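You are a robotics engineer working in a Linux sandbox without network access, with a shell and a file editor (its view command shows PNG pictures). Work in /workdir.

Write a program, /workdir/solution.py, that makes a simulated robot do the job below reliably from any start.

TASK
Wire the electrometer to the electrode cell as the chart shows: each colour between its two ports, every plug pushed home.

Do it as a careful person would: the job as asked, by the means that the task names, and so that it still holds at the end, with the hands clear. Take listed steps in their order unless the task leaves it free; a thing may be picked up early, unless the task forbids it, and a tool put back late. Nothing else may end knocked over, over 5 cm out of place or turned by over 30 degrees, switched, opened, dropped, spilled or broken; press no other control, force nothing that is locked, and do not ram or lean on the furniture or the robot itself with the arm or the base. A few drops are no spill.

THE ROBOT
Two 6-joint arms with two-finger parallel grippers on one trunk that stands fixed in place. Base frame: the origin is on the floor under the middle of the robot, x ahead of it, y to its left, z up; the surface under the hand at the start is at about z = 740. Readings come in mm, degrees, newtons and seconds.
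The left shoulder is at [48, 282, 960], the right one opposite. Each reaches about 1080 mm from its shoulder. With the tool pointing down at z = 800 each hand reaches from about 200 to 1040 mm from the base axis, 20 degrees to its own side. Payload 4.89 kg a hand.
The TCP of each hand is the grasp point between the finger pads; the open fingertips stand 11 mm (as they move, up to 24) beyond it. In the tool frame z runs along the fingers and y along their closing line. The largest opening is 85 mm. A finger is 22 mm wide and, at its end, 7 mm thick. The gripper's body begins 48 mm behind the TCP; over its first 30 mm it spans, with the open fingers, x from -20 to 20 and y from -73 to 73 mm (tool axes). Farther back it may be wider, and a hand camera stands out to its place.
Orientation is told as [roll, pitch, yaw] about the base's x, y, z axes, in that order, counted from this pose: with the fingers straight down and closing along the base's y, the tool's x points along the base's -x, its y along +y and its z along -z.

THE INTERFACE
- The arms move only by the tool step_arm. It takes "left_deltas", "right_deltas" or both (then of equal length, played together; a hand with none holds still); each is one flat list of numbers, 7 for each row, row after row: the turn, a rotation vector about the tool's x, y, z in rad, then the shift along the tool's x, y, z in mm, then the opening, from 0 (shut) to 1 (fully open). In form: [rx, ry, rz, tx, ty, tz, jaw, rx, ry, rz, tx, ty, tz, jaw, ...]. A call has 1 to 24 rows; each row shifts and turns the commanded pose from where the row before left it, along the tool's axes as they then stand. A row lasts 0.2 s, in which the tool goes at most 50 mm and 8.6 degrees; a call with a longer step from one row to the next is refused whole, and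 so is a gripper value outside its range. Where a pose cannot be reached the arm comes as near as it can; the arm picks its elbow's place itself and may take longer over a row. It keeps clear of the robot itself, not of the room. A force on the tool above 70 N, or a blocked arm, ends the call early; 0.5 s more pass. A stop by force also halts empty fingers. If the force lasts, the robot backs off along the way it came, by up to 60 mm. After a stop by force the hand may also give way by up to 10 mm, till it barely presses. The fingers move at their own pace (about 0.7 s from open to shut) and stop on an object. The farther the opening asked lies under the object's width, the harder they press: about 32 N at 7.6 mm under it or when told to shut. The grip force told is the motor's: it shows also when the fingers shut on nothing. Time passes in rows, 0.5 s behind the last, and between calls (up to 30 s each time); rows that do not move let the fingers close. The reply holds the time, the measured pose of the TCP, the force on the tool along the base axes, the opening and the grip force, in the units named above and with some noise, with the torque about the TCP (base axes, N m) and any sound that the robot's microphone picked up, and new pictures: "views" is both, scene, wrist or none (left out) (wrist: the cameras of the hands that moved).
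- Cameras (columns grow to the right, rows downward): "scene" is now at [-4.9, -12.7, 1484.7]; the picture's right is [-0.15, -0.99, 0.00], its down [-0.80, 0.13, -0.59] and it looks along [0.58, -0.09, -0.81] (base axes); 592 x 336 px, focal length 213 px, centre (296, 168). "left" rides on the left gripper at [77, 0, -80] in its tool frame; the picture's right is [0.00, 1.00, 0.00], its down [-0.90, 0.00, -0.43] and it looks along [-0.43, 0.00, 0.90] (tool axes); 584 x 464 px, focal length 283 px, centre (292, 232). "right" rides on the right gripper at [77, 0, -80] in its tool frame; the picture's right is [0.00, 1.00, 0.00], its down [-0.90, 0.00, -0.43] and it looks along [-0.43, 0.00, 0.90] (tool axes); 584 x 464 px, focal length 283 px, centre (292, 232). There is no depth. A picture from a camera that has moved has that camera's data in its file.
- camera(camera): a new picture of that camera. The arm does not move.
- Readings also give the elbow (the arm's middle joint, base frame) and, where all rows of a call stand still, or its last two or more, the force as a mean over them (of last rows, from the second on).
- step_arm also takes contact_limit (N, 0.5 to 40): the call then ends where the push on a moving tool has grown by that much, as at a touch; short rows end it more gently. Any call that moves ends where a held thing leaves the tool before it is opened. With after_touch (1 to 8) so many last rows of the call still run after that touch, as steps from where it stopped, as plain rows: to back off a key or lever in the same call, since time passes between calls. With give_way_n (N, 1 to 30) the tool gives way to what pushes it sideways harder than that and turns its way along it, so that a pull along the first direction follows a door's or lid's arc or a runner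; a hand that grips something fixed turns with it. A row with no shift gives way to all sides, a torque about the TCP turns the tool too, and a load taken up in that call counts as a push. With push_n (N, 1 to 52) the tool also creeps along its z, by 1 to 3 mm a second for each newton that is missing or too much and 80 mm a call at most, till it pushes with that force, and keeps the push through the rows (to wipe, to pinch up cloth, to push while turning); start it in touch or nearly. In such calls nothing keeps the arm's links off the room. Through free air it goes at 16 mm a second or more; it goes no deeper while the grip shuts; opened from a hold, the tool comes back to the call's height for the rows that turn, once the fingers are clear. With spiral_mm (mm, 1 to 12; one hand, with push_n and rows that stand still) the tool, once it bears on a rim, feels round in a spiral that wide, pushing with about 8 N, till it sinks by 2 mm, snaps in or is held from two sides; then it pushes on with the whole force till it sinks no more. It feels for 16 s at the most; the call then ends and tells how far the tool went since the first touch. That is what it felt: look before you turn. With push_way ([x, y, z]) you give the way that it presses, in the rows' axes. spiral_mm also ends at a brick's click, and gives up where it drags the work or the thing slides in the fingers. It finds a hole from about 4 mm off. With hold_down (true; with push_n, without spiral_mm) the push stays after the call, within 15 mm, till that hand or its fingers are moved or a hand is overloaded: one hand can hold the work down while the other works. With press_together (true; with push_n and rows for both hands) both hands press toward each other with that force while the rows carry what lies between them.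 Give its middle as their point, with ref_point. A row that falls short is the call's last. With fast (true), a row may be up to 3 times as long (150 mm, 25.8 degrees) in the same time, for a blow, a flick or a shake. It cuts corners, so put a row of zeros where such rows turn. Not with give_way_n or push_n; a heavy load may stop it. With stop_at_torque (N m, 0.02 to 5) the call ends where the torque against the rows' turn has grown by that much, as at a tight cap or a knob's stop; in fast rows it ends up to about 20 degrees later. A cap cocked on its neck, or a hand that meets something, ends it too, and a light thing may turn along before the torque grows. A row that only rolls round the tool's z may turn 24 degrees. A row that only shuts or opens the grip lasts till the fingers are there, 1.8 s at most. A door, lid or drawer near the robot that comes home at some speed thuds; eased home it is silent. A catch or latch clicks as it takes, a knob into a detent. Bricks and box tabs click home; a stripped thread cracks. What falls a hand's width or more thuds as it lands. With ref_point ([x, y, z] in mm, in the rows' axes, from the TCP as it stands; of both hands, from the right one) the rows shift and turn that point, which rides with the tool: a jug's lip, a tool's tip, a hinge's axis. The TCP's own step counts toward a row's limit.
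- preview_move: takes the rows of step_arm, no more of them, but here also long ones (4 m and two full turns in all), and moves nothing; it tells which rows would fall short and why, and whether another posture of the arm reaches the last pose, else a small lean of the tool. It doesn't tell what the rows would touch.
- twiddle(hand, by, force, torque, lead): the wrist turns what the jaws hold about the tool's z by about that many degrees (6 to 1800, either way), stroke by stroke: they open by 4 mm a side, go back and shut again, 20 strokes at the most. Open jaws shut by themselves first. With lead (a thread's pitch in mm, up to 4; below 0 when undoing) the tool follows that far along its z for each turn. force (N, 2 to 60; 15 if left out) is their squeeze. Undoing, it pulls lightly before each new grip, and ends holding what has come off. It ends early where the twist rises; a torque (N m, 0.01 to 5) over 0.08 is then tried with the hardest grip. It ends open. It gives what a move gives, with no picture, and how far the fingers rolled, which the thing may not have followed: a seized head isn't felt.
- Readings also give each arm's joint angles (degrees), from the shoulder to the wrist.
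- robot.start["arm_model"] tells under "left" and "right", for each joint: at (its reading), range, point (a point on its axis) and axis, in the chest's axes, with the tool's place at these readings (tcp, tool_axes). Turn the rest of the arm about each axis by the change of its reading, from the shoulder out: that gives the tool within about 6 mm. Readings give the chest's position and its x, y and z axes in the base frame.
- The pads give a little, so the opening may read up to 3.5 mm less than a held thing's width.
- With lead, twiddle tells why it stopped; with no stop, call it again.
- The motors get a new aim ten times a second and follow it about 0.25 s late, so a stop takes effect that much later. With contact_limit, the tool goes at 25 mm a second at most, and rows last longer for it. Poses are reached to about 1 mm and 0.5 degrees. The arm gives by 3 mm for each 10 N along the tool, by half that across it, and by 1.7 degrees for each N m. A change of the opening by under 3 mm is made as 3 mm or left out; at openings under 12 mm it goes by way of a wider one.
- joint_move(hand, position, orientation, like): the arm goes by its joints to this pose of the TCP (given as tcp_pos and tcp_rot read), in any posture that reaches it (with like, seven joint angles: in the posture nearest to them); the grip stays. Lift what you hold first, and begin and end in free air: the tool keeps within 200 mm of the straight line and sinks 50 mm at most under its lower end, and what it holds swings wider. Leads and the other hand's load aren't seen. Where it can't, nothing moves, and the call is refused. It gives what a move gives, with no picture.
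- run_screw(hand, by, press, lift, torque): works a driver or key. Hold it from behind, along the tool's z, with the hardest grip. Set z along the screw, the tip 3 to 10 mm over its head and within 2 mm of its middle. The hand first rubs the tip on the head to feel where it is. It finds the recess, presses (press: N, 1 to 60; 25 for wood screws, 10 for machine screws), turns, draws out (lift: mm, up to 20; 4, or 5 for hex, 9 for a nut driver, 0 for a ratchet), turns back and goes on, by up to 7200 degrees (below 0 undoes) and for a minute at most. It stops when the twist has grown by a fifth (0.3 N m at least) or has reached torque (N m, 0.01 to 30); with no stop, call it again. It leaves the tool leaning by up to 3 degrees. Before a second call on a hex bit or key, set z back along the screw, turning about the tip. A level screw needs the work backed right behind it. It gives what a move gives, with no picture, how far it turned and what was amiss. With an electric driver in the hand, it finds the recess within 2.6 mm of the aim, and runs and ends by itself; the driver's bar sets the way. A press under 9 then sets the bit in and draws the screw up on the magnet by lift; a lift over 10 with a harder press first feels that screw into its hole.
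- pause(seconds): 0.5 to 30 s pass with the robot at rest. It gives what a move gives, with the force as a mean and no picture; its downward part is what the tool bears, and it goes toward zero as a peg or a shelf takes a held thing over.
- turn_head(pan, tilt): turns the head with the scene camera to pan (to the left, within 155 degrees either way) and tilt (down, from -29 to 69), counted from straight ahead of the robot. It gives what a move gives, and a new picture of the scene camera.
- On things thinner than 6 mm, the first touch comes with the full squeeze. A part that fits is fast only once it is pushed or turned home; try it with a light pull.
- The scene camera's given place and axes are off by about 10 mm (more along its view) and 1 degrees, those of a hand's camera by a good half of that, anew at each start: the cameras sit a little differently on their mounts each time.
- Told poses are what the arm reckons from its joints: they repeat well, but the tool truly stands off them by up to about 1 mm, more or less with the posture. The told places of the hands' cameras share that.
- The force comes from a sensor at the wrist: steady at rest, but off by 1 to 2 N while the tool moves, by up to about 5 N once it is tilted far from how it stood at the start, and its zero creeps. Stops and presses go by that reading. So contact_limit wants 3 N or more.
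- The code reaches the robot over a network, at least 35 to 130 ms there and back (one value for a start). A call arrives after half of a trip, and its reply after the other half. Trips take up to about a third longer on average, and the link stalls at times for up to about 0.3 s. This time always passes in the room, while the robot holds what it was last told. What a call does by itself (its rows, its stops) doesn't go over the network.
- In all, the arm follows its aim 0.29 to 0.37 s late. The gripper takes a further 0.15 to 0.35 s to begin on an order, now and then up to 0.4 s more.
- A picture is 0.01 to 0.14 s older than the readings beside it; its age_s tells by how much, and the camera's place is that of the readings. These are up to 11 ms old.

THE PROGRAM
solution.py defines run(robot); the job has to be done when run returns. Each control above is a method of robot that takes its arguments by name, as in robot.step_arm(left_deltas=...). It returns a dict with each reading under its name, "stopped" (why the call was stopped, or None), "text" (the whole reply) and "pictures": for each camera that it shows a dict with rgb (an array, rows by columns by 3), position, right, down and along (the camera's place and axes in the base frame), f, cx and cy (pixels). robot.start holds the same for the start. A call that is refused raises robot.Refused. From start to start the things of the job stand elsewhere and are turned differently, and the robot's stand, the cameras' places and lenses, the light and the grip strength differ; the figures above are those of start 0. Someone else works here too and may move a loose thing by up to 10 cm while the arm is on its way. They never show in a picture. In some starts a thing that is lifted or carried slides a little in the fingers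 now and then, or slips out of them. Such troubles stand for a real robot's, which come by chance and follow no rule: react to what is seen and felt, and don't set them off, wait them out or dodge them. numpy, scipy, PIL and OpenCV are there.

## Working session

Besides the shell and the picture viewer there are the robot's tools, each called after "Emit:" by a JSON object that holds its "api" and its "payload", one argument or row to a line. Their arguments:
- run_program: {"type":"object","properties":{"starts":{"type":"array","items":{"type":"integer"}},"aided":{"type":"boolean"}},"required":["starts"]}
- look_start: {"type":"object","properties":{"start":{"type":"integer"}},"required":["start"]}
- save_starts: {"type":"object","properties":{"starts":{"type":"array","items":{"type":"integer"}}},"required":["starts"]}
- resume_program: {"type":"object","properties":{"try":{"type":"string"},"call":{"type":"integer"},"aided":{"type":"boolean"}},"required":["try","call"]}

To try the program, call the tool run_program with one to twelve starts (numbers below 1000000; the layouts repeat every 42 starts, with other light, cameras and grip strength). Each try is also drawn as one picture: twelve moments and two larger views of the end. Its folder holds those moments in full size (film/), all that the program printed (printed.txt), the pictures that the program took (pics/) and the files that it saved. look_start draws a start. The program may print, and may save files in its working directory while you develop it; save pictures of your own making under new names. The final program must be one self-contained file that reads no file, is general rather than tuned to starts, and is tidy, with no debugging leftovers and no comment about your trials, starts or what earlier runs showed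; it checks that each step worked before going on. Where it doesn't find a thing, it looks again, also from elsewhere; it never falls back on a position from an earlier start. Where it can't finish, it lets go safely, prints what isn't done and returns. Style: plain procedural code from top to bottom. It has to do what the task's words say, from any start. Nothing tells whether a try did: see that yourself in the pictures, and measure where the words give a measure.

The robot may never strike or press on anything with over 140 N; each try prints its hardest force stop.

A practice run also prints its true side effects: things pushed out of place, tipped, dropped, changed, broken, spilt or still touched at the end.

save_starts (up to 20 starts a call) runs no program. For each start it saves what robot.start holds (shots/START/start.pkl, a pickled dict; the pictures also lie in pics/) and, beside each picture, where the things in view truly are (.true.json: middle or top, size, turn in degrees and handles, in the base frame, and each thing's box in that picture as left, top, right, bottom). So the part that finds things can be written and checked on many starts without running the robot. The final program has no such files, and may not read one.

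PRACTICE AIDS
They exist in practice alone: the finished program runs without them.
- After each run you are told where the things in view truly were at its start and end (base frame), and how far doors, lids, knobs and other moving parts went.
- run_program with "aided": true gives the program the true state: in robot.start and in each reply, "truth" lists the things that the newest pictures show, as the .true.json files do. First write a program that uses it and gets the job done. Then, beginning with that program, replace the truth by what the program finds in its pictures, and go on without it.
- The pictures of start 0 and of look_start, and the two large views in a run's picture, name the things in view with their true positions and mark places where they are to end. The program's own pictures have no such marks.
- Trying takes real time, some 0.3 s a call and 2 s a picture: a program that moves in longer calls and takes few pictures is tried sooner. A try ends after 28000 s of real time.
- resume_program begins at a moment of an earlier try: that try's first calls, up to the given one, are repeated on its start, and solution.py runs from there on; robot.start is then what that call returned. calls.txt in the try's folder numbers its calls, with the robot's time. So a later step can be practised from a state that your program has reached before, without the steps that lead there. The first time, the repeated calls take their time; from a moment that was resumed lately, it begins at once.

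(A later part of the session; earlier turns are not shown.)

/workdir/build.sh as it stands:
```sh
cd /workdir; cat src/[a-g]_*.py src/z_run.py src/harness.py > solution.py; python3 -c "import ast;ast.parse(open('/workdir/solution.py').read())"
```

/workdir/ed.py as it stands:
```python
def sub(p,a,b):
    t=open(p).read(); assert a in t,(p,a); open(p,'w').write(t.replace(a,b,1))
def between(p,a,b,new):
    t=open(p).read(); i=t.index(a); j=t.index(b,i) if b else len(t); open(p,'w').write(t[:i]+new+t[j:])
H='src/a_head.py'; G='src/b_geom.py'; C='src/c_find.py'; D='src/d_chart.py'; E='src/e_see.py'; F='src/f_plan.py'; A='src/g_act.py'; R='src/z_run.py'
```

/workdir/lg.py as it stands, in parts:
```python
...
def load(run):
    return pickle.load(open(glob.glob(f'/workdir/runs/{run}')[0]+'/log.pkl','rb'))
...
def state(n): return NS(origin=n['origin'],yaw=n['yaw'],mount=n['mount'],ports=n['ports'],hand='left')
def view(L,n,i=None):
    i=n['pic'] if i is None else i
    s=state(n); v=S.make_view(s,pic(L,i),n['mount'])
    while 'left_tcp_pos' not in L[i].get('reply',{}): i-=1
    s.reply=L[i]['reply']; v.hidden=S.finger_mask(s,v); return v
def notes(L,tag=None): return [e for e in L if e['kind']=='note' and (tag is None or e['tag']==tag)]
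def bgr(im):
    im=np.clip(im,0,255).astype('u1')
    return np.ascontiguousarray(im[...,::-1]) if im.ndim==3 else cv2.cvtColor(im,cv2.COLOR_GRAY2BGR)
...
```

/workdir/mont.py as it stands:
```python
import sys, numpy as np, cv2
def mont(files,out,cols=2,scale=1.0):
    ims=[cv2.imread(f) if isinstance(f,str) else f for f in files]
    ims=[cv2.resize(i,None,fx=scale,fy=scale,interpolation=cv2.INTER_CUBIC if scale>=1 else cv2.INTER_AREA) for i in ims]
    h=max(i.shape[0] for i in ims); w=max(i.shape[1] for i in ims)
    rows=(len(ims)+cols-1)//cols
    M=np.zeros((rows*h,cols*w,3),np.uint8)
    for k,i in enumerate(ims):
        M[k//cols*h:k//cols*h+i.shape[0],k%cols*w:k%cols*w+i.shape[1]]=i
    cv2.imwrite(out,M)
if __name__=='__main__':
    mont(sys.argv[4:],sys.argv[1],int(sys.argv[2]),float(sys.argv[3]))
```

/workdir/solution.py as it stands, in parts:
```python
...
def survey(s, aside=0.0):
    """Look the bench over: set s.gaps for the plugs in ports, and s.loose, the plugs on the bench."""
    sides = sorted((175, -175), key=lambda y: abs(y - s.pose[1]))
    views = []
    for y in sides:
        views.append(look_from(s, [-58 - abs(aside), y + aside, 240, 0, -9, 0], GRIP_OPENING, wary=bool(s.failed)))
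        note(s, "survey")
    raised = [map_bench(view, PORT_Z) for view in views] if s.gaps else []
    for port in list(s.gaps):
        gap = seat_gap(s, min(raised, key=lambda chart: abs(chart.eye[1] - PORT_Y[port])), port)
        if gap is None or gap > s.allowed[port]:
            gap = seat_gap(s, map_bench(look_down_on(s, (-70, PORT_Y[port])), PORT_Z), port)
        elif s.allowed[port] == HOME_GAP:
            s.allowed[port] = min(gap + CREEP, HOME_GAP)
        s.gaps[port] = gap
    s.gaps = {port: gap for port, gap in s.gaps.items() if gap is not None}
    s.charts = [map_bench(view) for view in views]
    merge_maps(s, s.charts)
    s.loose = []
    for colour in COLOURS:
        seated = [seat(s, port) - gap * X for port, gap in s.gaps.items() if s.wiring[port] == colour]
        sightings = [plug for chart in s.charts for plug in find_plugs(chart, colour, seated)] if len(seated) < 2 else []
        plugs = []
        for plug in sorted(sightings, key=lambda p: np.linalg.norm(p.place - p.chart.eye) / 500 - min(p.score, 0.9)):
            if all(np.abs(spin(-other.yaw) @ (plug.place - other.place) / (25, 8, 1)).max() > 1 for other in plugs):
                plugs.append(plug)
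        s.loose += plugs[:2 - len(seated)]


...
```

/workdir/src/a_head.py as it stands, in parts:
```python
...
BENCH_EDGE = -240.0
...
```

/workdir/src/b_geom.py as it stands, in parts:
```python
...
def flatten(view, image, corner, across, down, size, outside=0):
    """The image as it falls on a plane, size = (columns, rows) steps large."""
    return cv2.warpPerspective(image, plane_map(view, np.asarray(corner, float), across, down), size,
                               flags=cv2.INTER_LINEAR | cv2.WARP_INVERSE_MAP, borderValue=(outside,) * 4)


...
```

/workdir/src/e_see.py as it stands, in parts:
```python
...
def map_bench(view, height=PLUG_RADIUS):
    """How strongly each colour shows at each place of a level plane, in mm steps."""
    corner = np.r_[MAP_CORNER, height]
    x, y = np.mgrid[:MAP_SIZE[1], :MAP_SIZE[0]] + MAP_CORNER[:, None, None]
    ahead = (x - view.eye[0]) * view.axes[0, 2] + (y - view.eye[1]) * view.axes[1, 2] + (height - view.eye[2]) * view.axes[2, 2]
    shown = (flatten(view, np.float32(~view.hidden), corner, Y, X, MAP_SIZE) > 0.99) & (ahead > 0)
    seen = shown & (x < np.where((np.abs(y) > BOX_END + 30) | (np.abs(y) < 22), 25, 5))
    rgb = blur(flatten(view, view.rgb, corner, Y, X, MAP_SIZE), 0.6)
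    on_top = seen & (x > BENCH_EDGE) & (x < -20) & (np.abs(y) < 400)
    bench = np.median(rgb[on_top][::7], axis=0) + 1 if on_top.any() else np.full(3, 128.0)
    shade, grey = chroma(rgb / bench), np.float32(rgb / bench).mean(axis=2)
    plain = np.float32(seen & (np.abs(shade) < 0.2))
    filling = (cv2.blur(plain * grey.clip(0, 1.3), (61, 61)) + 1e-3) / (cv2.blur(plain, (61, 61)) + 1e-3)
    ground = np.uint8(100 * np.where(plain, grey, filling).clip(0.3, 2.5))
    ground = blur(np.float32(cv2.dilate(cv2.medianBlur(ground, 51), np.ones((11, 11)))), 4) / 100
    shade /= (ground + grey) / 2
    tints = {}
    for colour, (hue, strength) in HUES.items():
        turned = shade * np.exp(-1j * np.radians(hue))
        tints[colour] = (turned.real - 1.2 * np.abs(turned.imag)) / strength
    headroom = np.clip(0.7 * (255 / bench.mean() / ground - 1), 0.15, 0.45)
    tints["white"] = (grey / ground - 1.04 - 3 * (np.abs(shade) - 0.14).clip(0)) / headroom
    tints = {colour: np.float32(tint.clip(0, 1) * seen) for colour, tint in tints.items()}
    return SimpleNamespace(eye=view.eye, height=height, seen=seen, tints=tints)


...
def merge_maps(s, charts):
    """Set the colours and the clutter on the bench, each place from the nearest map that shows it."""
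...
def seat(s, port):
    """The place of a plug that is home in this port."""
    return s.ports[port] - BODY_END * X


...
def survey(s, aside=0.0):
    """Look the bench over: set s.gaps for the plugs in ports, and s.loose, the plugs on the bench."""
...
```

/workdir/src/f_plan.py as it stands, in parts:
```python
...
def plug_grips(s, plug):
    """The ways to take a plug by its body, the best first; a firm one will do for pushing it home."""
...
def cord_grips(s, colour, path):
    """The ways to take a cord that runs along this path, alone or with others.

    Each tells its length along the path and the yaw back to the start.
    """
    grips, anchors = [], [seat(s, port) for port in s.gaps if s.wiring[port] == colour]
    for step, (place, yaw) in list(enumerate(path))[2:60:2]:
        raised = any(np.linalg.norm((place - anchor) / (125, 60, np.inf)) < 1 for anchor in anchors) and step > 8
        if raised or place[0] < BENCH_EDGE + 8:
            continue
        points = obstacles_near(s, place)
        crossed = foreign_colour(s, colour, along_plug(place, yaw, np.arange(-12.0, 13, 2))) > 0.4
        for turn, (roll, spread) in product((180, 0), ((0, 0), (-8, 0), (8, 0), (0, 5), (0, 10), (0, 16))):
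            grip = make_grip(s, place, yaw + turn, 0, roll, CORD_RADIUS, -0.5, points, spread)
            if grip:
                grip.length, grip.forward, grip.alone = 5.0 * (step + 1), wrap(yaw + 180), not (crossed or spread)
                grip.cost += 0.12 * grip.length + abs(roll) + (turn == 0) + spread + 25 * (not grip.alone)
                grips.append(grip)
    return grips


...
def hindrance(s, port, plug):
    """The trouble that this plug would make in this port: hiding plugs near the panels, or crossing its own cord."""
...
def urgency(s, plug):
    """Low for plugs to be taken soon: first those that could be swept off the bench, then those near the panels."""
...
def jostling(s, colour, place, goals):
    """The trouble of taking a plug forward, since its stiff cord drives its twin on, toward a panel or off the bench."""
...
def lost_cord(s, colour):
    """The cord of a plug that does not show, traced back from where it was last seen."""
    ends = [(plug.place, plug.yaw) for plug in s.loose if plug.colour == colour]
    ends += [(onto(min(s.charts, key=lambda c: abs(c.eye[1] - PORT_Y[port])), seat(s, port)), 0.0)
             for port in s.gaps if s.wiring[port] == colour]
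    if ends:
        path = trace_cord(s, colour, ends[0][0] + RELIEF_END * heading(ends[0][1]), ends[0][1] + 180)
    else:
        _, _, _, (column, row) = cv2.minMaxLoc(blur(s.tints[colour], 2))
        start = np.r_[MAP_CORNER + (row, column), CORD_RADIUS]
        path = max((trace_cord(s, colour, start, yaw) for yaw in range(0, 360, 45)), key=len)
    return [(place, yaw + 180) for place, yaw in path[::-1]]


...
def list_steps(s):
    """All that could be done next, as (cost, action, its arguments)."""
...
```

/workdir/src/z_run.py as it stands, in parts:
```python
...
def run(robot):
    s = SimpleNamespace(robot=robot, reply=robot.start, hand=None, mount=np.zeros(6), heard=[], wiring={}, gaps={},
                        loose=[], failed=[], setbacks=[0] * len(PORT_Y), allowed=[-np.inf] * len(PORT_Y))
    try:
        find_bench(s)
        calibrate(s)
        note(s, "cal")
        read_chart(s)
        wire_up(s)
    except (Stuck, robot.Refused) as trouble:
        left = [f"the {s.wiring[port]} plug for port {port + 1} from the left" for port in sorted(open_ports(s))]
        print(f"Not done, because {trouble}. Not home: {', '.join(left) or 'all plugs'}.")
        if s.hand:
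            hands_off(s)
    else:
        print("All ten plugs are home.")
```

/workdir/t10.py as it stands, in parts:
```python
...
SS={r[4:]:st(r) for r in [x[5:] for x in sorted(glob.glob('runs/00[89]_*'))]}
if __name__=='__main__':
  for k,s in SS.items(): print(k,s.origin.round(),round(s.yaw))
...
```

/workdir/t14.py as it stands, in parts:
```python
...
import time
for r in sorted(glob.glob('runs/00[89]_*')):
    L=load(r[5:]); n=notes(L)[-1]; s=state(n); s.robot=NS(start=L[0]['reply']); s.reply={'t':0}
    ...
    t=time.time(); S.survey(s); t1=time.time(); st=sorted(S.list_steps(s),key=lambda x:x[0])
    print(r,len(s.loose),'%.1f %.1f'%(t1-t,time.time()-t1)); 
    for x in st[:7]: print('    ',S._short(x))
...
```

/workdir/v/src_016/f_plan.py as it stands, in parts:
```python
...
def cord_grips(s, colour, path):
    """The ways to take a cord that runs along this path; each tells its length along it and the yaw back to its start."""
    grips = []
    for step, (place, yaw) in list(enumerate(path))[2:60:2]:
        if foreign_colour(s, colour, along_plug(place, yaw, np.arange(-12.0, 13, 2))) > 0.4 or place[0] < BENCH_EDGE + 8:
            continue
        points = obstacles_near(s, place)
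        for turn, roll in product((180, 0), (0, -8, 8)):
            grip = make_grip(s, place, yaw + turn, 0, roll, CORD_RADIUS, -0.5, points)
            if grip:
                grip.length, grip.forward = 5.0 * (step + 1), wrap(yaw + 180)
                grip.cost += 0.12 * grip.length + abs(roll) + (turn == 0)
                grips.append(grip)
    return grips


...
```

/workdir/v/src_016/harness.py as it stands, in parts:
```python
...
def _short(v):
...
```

```bash
cd /workdir && cat > p2.py <<'E'
from ed import *
sub(F,'''    grips, anchors = [], [seat(s, port) for port in s.gaps if s.wiring[port] == colour]
''','''    grips = []
''')
sub(F,'''        raised = any(np.linalg.norm((place - anchor) / (125, 60, np.inf)) < 1 for anchor in anchors) and step > 8
        if raised or place[0]''','''        if place[0]''')
sub(F,'''traced back from where it was last seen."""''','''traced back from where it was last seen to where it may rise to a port."""''')
sub(F,'''for place, yaw in path[::-1]]''','''for place, yaw in path[:22:-1]]''')
E
python3 p2.py && sh build.sh && cat > t27.py <<'E'
from lg import *
import time
def replan(run,call,top=6):
    L=load(run); sv=[m for m in notes(L,'survey') if m['call']<=call][-2:]; st=[m for m in notes(L,'step') if m['call']<=call] or notes(L,'step')[:1]
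    n=st[-1]; s=state(sv[-1]); s.robot=NS(start=L[0]['reply']); s.reply={'t':0}
    s.wiring=n['wiring']; s.gaps=dict(n['gaps']); s.failed=list(n['failed']); s.setbacks=list(n['setbacks']); s.allowed=[99.0]*10; s.pose=np.zeros(6)
    vs=[view(L,m) for m in sv]; v0=vs[0]
    S.look_from=lambda *a,**k: vs.pop() if vs else v0; S.note=lambda *a,**k:None
    t=time.time(); S.survey(s); t1=time.time(); steps=sorted(S.list_steps(s),key=lambda x:x[0])
    print(run,call,len(s.loose),'%.1f %.1f'%(t1-t,time.time()-t1),'was',n['what'])
    for x in steps[:top]: print('    ',S._short(x))
    return s
if __name__=='__main__':
    for a in sys.argv[2:]:
        r,c=a.split(':')
        for k in c.split(','): replan(r,int(k),int(sys.argv[1]))
E
python3 t27.py 4 016_start27:999 016_start7:14,25,85,146,189 016_start23:14,25,36,158 016_start0:171
```

```text
016_start27 999 2 2.3 3.2 was (4)
     (99.99 move_plug (red@[-228, 118]/83 grip(c80 t0 r20 l0) None))
     (105.99 move_plug (green@[-227, 13]/-87 grip(c86 t0 r-20 l0) None))
016_start7 14 10 1.3 0.4 was (red@[-168, 128]/-111 grip(c1 t0 r-5 l0) 1)
     (-16.61 move_plug (red@[-168, 128]/-111 grip(c1 t0 r-5 l0) 1))
     (-6.94 move_plug (red@[-201, 141]/-111 grip(c1 t0 r5 l0) 1))
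     (5.12 move_plug (red@[-201, 141]/-111 grip(c1 t0 r5 l0) 8))
     (5.71 move_plug (green@[-194, -79]/95 grip(c1 t8 r0 l0) 0))
016_start7 25 9 1.4 0.4 was (green@[-195, -79]/95 grip(c1 t8 r0 l0) 0)
     (0.63 move_plug (red@[-202, 133]/-109 grip(c1 t8 r0 l0) 8))
     (5.67 move_plug (green@[-195, -79]/95 grip(c1 t8 r0 l0) 0))
     (15.84 move_plug (white@[-41, -63]/82 grip(c11 t0 r-15 l0) 9))
     (19.57 move_plug (white@[-76, -58]/81 grip(c1 t8 r0 l0) 9))
016_start7 85 5 1.0 0.4 was (yellow@[-65, 104]/-101 grip(c1 t0 r5 l0) 7)
     (38.10 move_plug (blue@[-97, 323]/90 grip(c4 t0 r5 l0) 5))
     (43.58 move_plug (white@[-101, -49]/90 grip(c15 t0 r0 l4) None))
     (44.46 move_plug (yellow@[-65, 104]/-101 grip(c1 t0 r5 l0) None))
     (48.58 pull_cord (white [-101.3, -49.4, 6.5] grip(c5 t0 r0 l-0) 35))
016_start7 146 1 1.2 0.2 was (yellow [-74.6, -78.3, 6.5] grip(c74 t0 r0 l-0) 35)
     (86.20 pull_cord (yellow [-74.6, -78.3, 6.5] grip(c51 t0 r0 l-0) 35))
016_start7 189 1 1.2 0.2 was (yellow [-30.9, -114.8, 6.5] grip(c96 t0 r0 l-0) 35)
     (93.40 pull_cord (yellow [-30.9, -114.8, 6.5] grip(c58 t0 r0 l-0) 35))
016_start23 14 10 2.6 0.5 was (red@[-208, 68]/-120 grip(c1 t8 r0 l0) 8)
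     (-6.41 move_plug (red@[-208, 68]/-120 grip(c1 t8 r0 l0) 1))
     (1.32 move_plug (red@[-208, 68]/-120 grip(c1 t8 r0 l0) 8))
     (19.07 move_plug (white@[-65, -32]/64 grip(c1 t8 r0 l0) 9))
     (20.03 move_plug (white@[-33, -48]/64 grip(c15 t0 r-15 l0) 9))
016_start23 25 9 2.0 0.7 was (green@[-179, -94]/77 grip(c1 t8 r0 l0) 0)
     (2.86 move_plug (red@[-188, 58]/-171 grip(c1 t8 r0 l0) 1))
     (19.08 move_plug (white@[-65, -33]/64 grip(c1 t8 r0 l0) 9))
     (20.02 move_plug (white@[-33, -48]/64 grip(c15 t0 r-15 l0) 9))
     (30.02 move_plug (blue@[-137, 342]/79 grip(c1 t8 r0 l0) 2))
016_start23 36 7 2.6 1.4 was (red@[-188, 58]/-171 grip(c1 t8 r0 l0) 1)
     (2.80 move_plug (red@[-188, 58]/-171 grip(c1 t8 r0 l0) 1))
     (3.93 pull_cord (green [-230.0, 154.0, 2.0] grip(c4 t0 r0 l-0) 100))
     (19.09 move_plug (white@[-65, -33]/64 grip(c1 t8 r0 l0) 9))
     (20.42 move_plug (white@[-33, -48]/64 grip(c16 t0 r-15 l0) 9))
016_start23 158 0 1.0 0.5 was (green [-243.5, 182.6, 2.0] grip(c3 t0 r0 l-0) 100)
     (1.80 pull_cord (green [-230.1, 180.1, 2.0] grip(c2 t0 r0 l-0) 100))
     (73.00 pull_cord (green [-243.5, 182.6, 2.0] grip(c3 t0 r0 l-0) 100))
016_start0 171 1 1.3 0.2 was (white@[-138, -98]/135 grip(c71 t8 r0 l0) 3)
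     (88.98 pull_cord (white [-138.3, -97.9, 6.5] grip(c38 t0 r0 l-0) 35))
     (91.60 move_plug (white@[-138, -98]/135 grip(c71 t8 r0 l0) 3))
```

```bash
cd /workdir && cat > t28.py <<'E'
from t27 import *
s=replan('016_start23',25,14)
for p in s.loose:
    if p.colour=='green':
        g=S.plug_grips(s,p); print(S._short(p),[S._short(x) for x in g[:4]],S.urgency(s,p),[(S.hindrance(s,k,p),S.jostling(s,p.colour,p.place,s.ports[k])) for k in (0,6)])
cv2.imwrite('v/a.png',bgr(255*s.clutter[::-1,::-1]))
E
python3 t28.py
```

```text
016_start23 25 9 3.3 1.2 was (green@[-179, -94]/77 grip(c1 t8 r0 l0) 0)
     (2.86 move_plug (red@[-188, 58]/-171 grip(c1 t8 r0 l0) 1))
     (19.08 move_plug (white@[-65, -33]/64 grip(c1 t8 r0 l0) 9))
     (20.02 move_plug (white@[-33, -48]/64 grip(c15 t0 r-15 l0) 9))
     (30.02 move_plug (blue@[-137, 342]/79 grip(c1 t8 r0 l0) 2))
     (31.27 move_plug (green@[-179, -94]/77 grip(c1 t8 r0 l0) 6))
     (32.26 move_plug (green@[-215, -85]/77 grip(c24 t8 r0 l0) 0))
     (35.70 move_plug (white@[-33, -48]/64 grip(c15 t0 r-15 l0) None))
     (40.66 pull_cord (white [-32.6, -48.4, 6.5] grip(c5 t0 r0 l-0) 35))
     (44.37 move_plug (white@[-65, -33]/64 grip(c1 t8 r0 l0) None))
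     (49.16 move_plug (yellow@[-60, 49]/-75 grip(c6 t0 r10 l0) None))
     (51.24 move_plug (blue@[-101, 331]/85 grip(c15 t0 r0 l4) None))
     (56.00 pull_cord (yellow [-29.4, 59.7, 6.5] grip(c21 t0 r0 l-0) 35))
     (57.63 move_plug (green@[-179, -94]/77 grip(c1 t8 r0 l0) 0))
     (58.43 move_plug (green@[-215, -85]/77 grip(c24 t8 r0 l0) 6))
green@[-179, -94]/77 ['grip(c1 t8 r0 l0)', 'grip(c1 t0 r0 l0)', 'grip(c1 t0 r5 l0)', 'grip(c2 t0 r-5 l0)'] -21.087382405587135 [(np.float64(17.86431525978017), np.float64(60.0)), (np.float64(41.76167033997847), np.float64(9.743497344061263))]
green@[-215, -85]/77 ['grip(c9 t0 r0 l4)', 'grip(c12 t0 r0 l4)', 'grip(c12 t0 r0 l4)', 'grip(c14 t0 r0 l4)'] -21.087382405587135 [(np.float64(7.6517865440709185), np.float64(21.64184189056307)), (np.float64(51.895568536127385), np.float64(3.5659951035508137))]
```

```bash
cd /workdir && cat >> t28.py <<'E'
for c in S.COLOURS: print(c,s.tints[c][20:60:3,320:360].max(axis=1).round(2))
E
python3 t28.py | tail -5
```

```text
red [0.   0.   0.   0.   0.   0.   0.   0.   0.   0.   0.   0.   0.   0.01]
green [0.   0.   0.   0.   0.   0.   0.   0.03 0.04 0.95 1.   1.   1.   1.  ]
blue [0.06 0.08 0.07 0.06 0.06 0.04 0.04 0.03 0.01 0.02 0.01 0.02 0.02 0.  ]
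yellow [0.   0.   0.   0.   0.   0.   0.   0.   0.   0.   0.   0.   0.   0.01]
white [0.   0.   0.   0.   0.   0.39 0.29 0.15 0.03 0.   0.   0.   0.   0.38]
```

View /workdir/v/a.png

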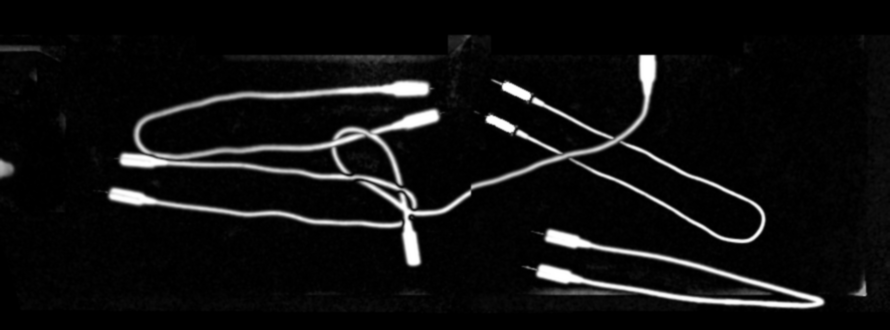

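```bash
cd /workdir && python3 - <<'E'
from ed import *
sub(E,"plain = np.float32(seen & (np.abs(shade) < 0.2))","plain = np.float32(seen & (np.abs(shade) < 0.2) & (x > BENCH_EDGE + 8))")
E
sh build.sh; cat > t29.py <<'E'
from lg import *
ims=[]
for run in sorted(glob.glob('runs/016_*')):
    L=load(run[5:]); sv=notes(L,'survey')[:2]; s=state(sv[0]); vs=[view(L,m) for m in sv]
    S.merge_maps(s,[S.map_bench(v) for v in vs])
    e=[]
    for v in vs:
        g=S.flatten(v,v.rgb.mean(2),[-280,v.eye[1]-100,0],S.Y,0.5*S.X,(200,160)); p=np.median(g,axis=1); e.append(-280+0.5*np.argmax(np.abs(np.gradient(p))))
    v=vs[0] if vs[0].eye[1]<0 else vs[1]
    g=S.flatten(v,v.rgb.mean(2),[-200,-600,0],S.Y,S.X,(300,150)); r=-600+np.argmax(np.abs(np.gradient(np.median(g,axis=0))))
    print(run,e,r); ims.append(bgr(255*s.clutter[110::-1,::-1]))
mont(ims,'v/a.png',2,0.85)
E
python3 t29.py
```

```text
runs/016_start0 [np.float64(-254.0), np.float64(-254.5)] -491
runs/016_start1 [np.float64(-256.0), np.float64(-256.5)] -506
runs/016_start13 [np.float64(-261.5), np.float64(-261.0)] -499
runs/016_start14 [np.float64(-259.0), np.float64(-258.5)] -489
runs/016_start2 [np.float64(-275.5), np.float64(-274.5)] -504
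runs/016_start23 [np.float64(-253.5), np.float64(-254.5)] -499
runs/016_start27 [np.float64(-240.0), np.float64(-257.0)] -489
runs/016_start28 [np.float64(-261.0), np.float64(-261.5)] -504
runs/016_start7 [np.float64(-241.5), np.float64(-241.0)] -474
runs/016_start8 [np.float64(-263.5), np.float64(-263.0)] -504
```

View /workdir/v/a.png

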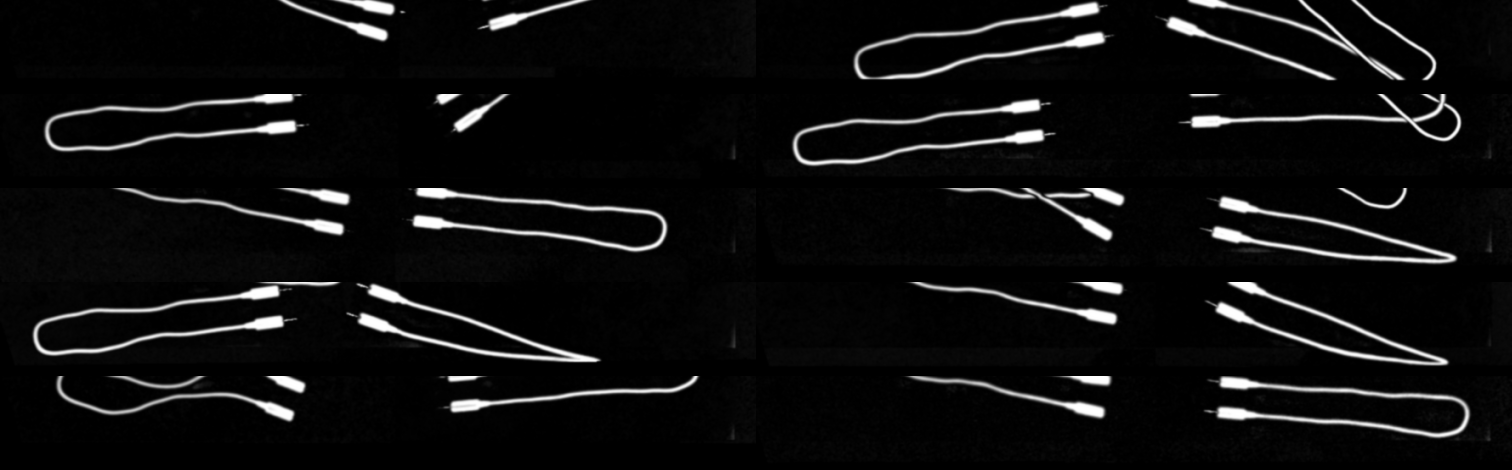

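```bash
cd /workdir && cat > t30.py <<'E'
from lg import *
ims=[]
runs=sorted(glob.glob('runs/016_*'))+sorted(glob.glob('runs/00[89]_*'))+sorted(glob.glob('runs/01[01]_*'))
for run in runs:
    try: L=load(run[5:])
    except: continue
    sv=notes(L,'survey')[:2]
    if len(sv)<2: continue
    s=state(sv[0]); vs=sorted([view(L,m) for m in sv],key=lambda v:-v.eye[1])
    im=np.hstack([S.flatten(v,v.rgb,[-200,v.eye[1]+175,0],-2*S.Y,-S.X,(175,120)) for v in vs]); im=bgr(im)
    cv2.line(im,(0,40),(12,40),(0,0,255),1); cv2.line(im,(0,80),(12,80),(0,0,255),1); cv2.putText(im,run[5:],(20,12),0,.4,(0,255,255),1); ims.append(im)
mont(ims[:24],'v/a.png',4,1)
E
python3 t30.py
```

```text
(no output)
```

View /workdir/v/a.png

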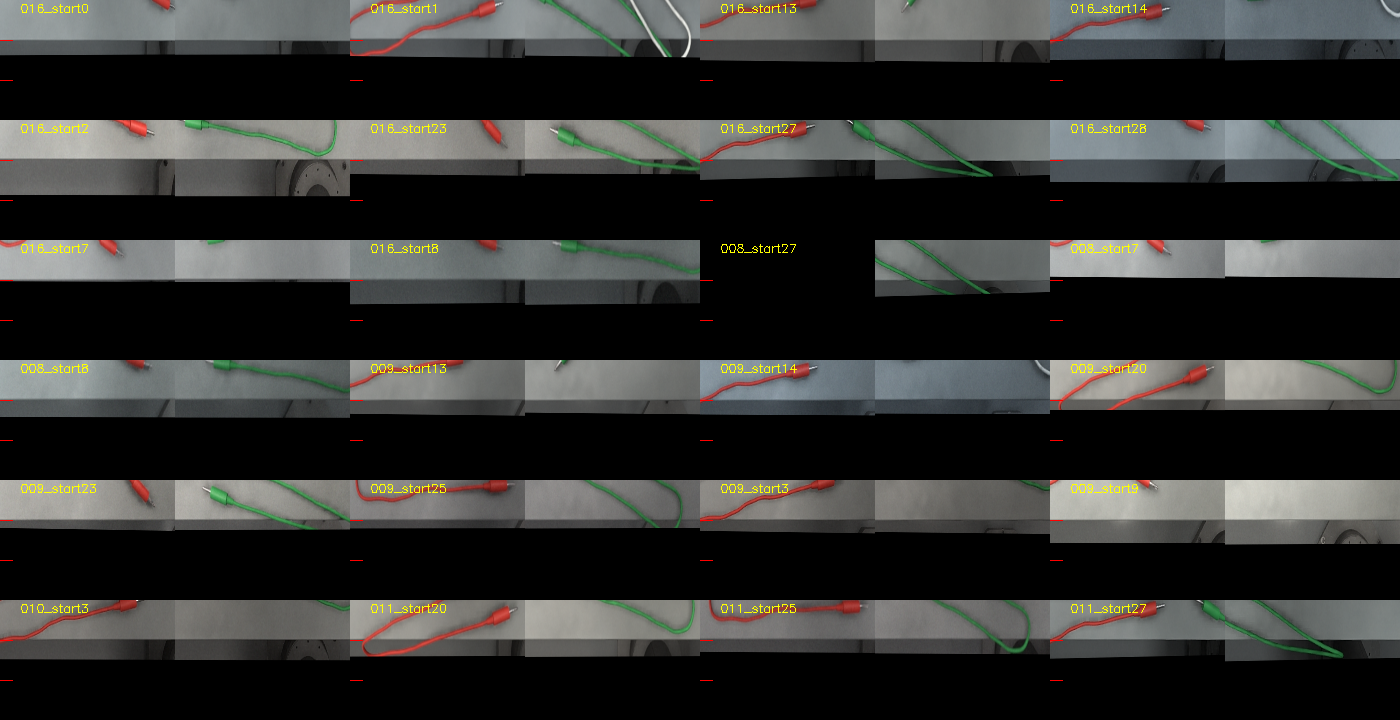

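```bash
cd /workdir && python3 - <<'E'
from ed import *
sub(E,"y + aside, 240, 0, -9, 0]","y + aside, 250, 0, -10, 0]")
E
sh build.sh; python3 t27.py 3 016_start23:25 ; python3 -m pyflakes solution.py 2>/dev/null | head
```

```text
016_start23 25 9 1.6 0.6 was (green@[-179, -94]/77 grip(c1 t8 r0 l0) 0)
     (2.86 move_plug (red@[-188, 58]/-171 grip(c1 t8 r0 l0) 1))
     (9.06 move_plug (green@[-215, -85]/77 grip(c1 t8 r0 l0) 0))
     (19.08 move_plug (white@[-65, -33]/64 grip(c1 t8 r0 l0) 9))
```

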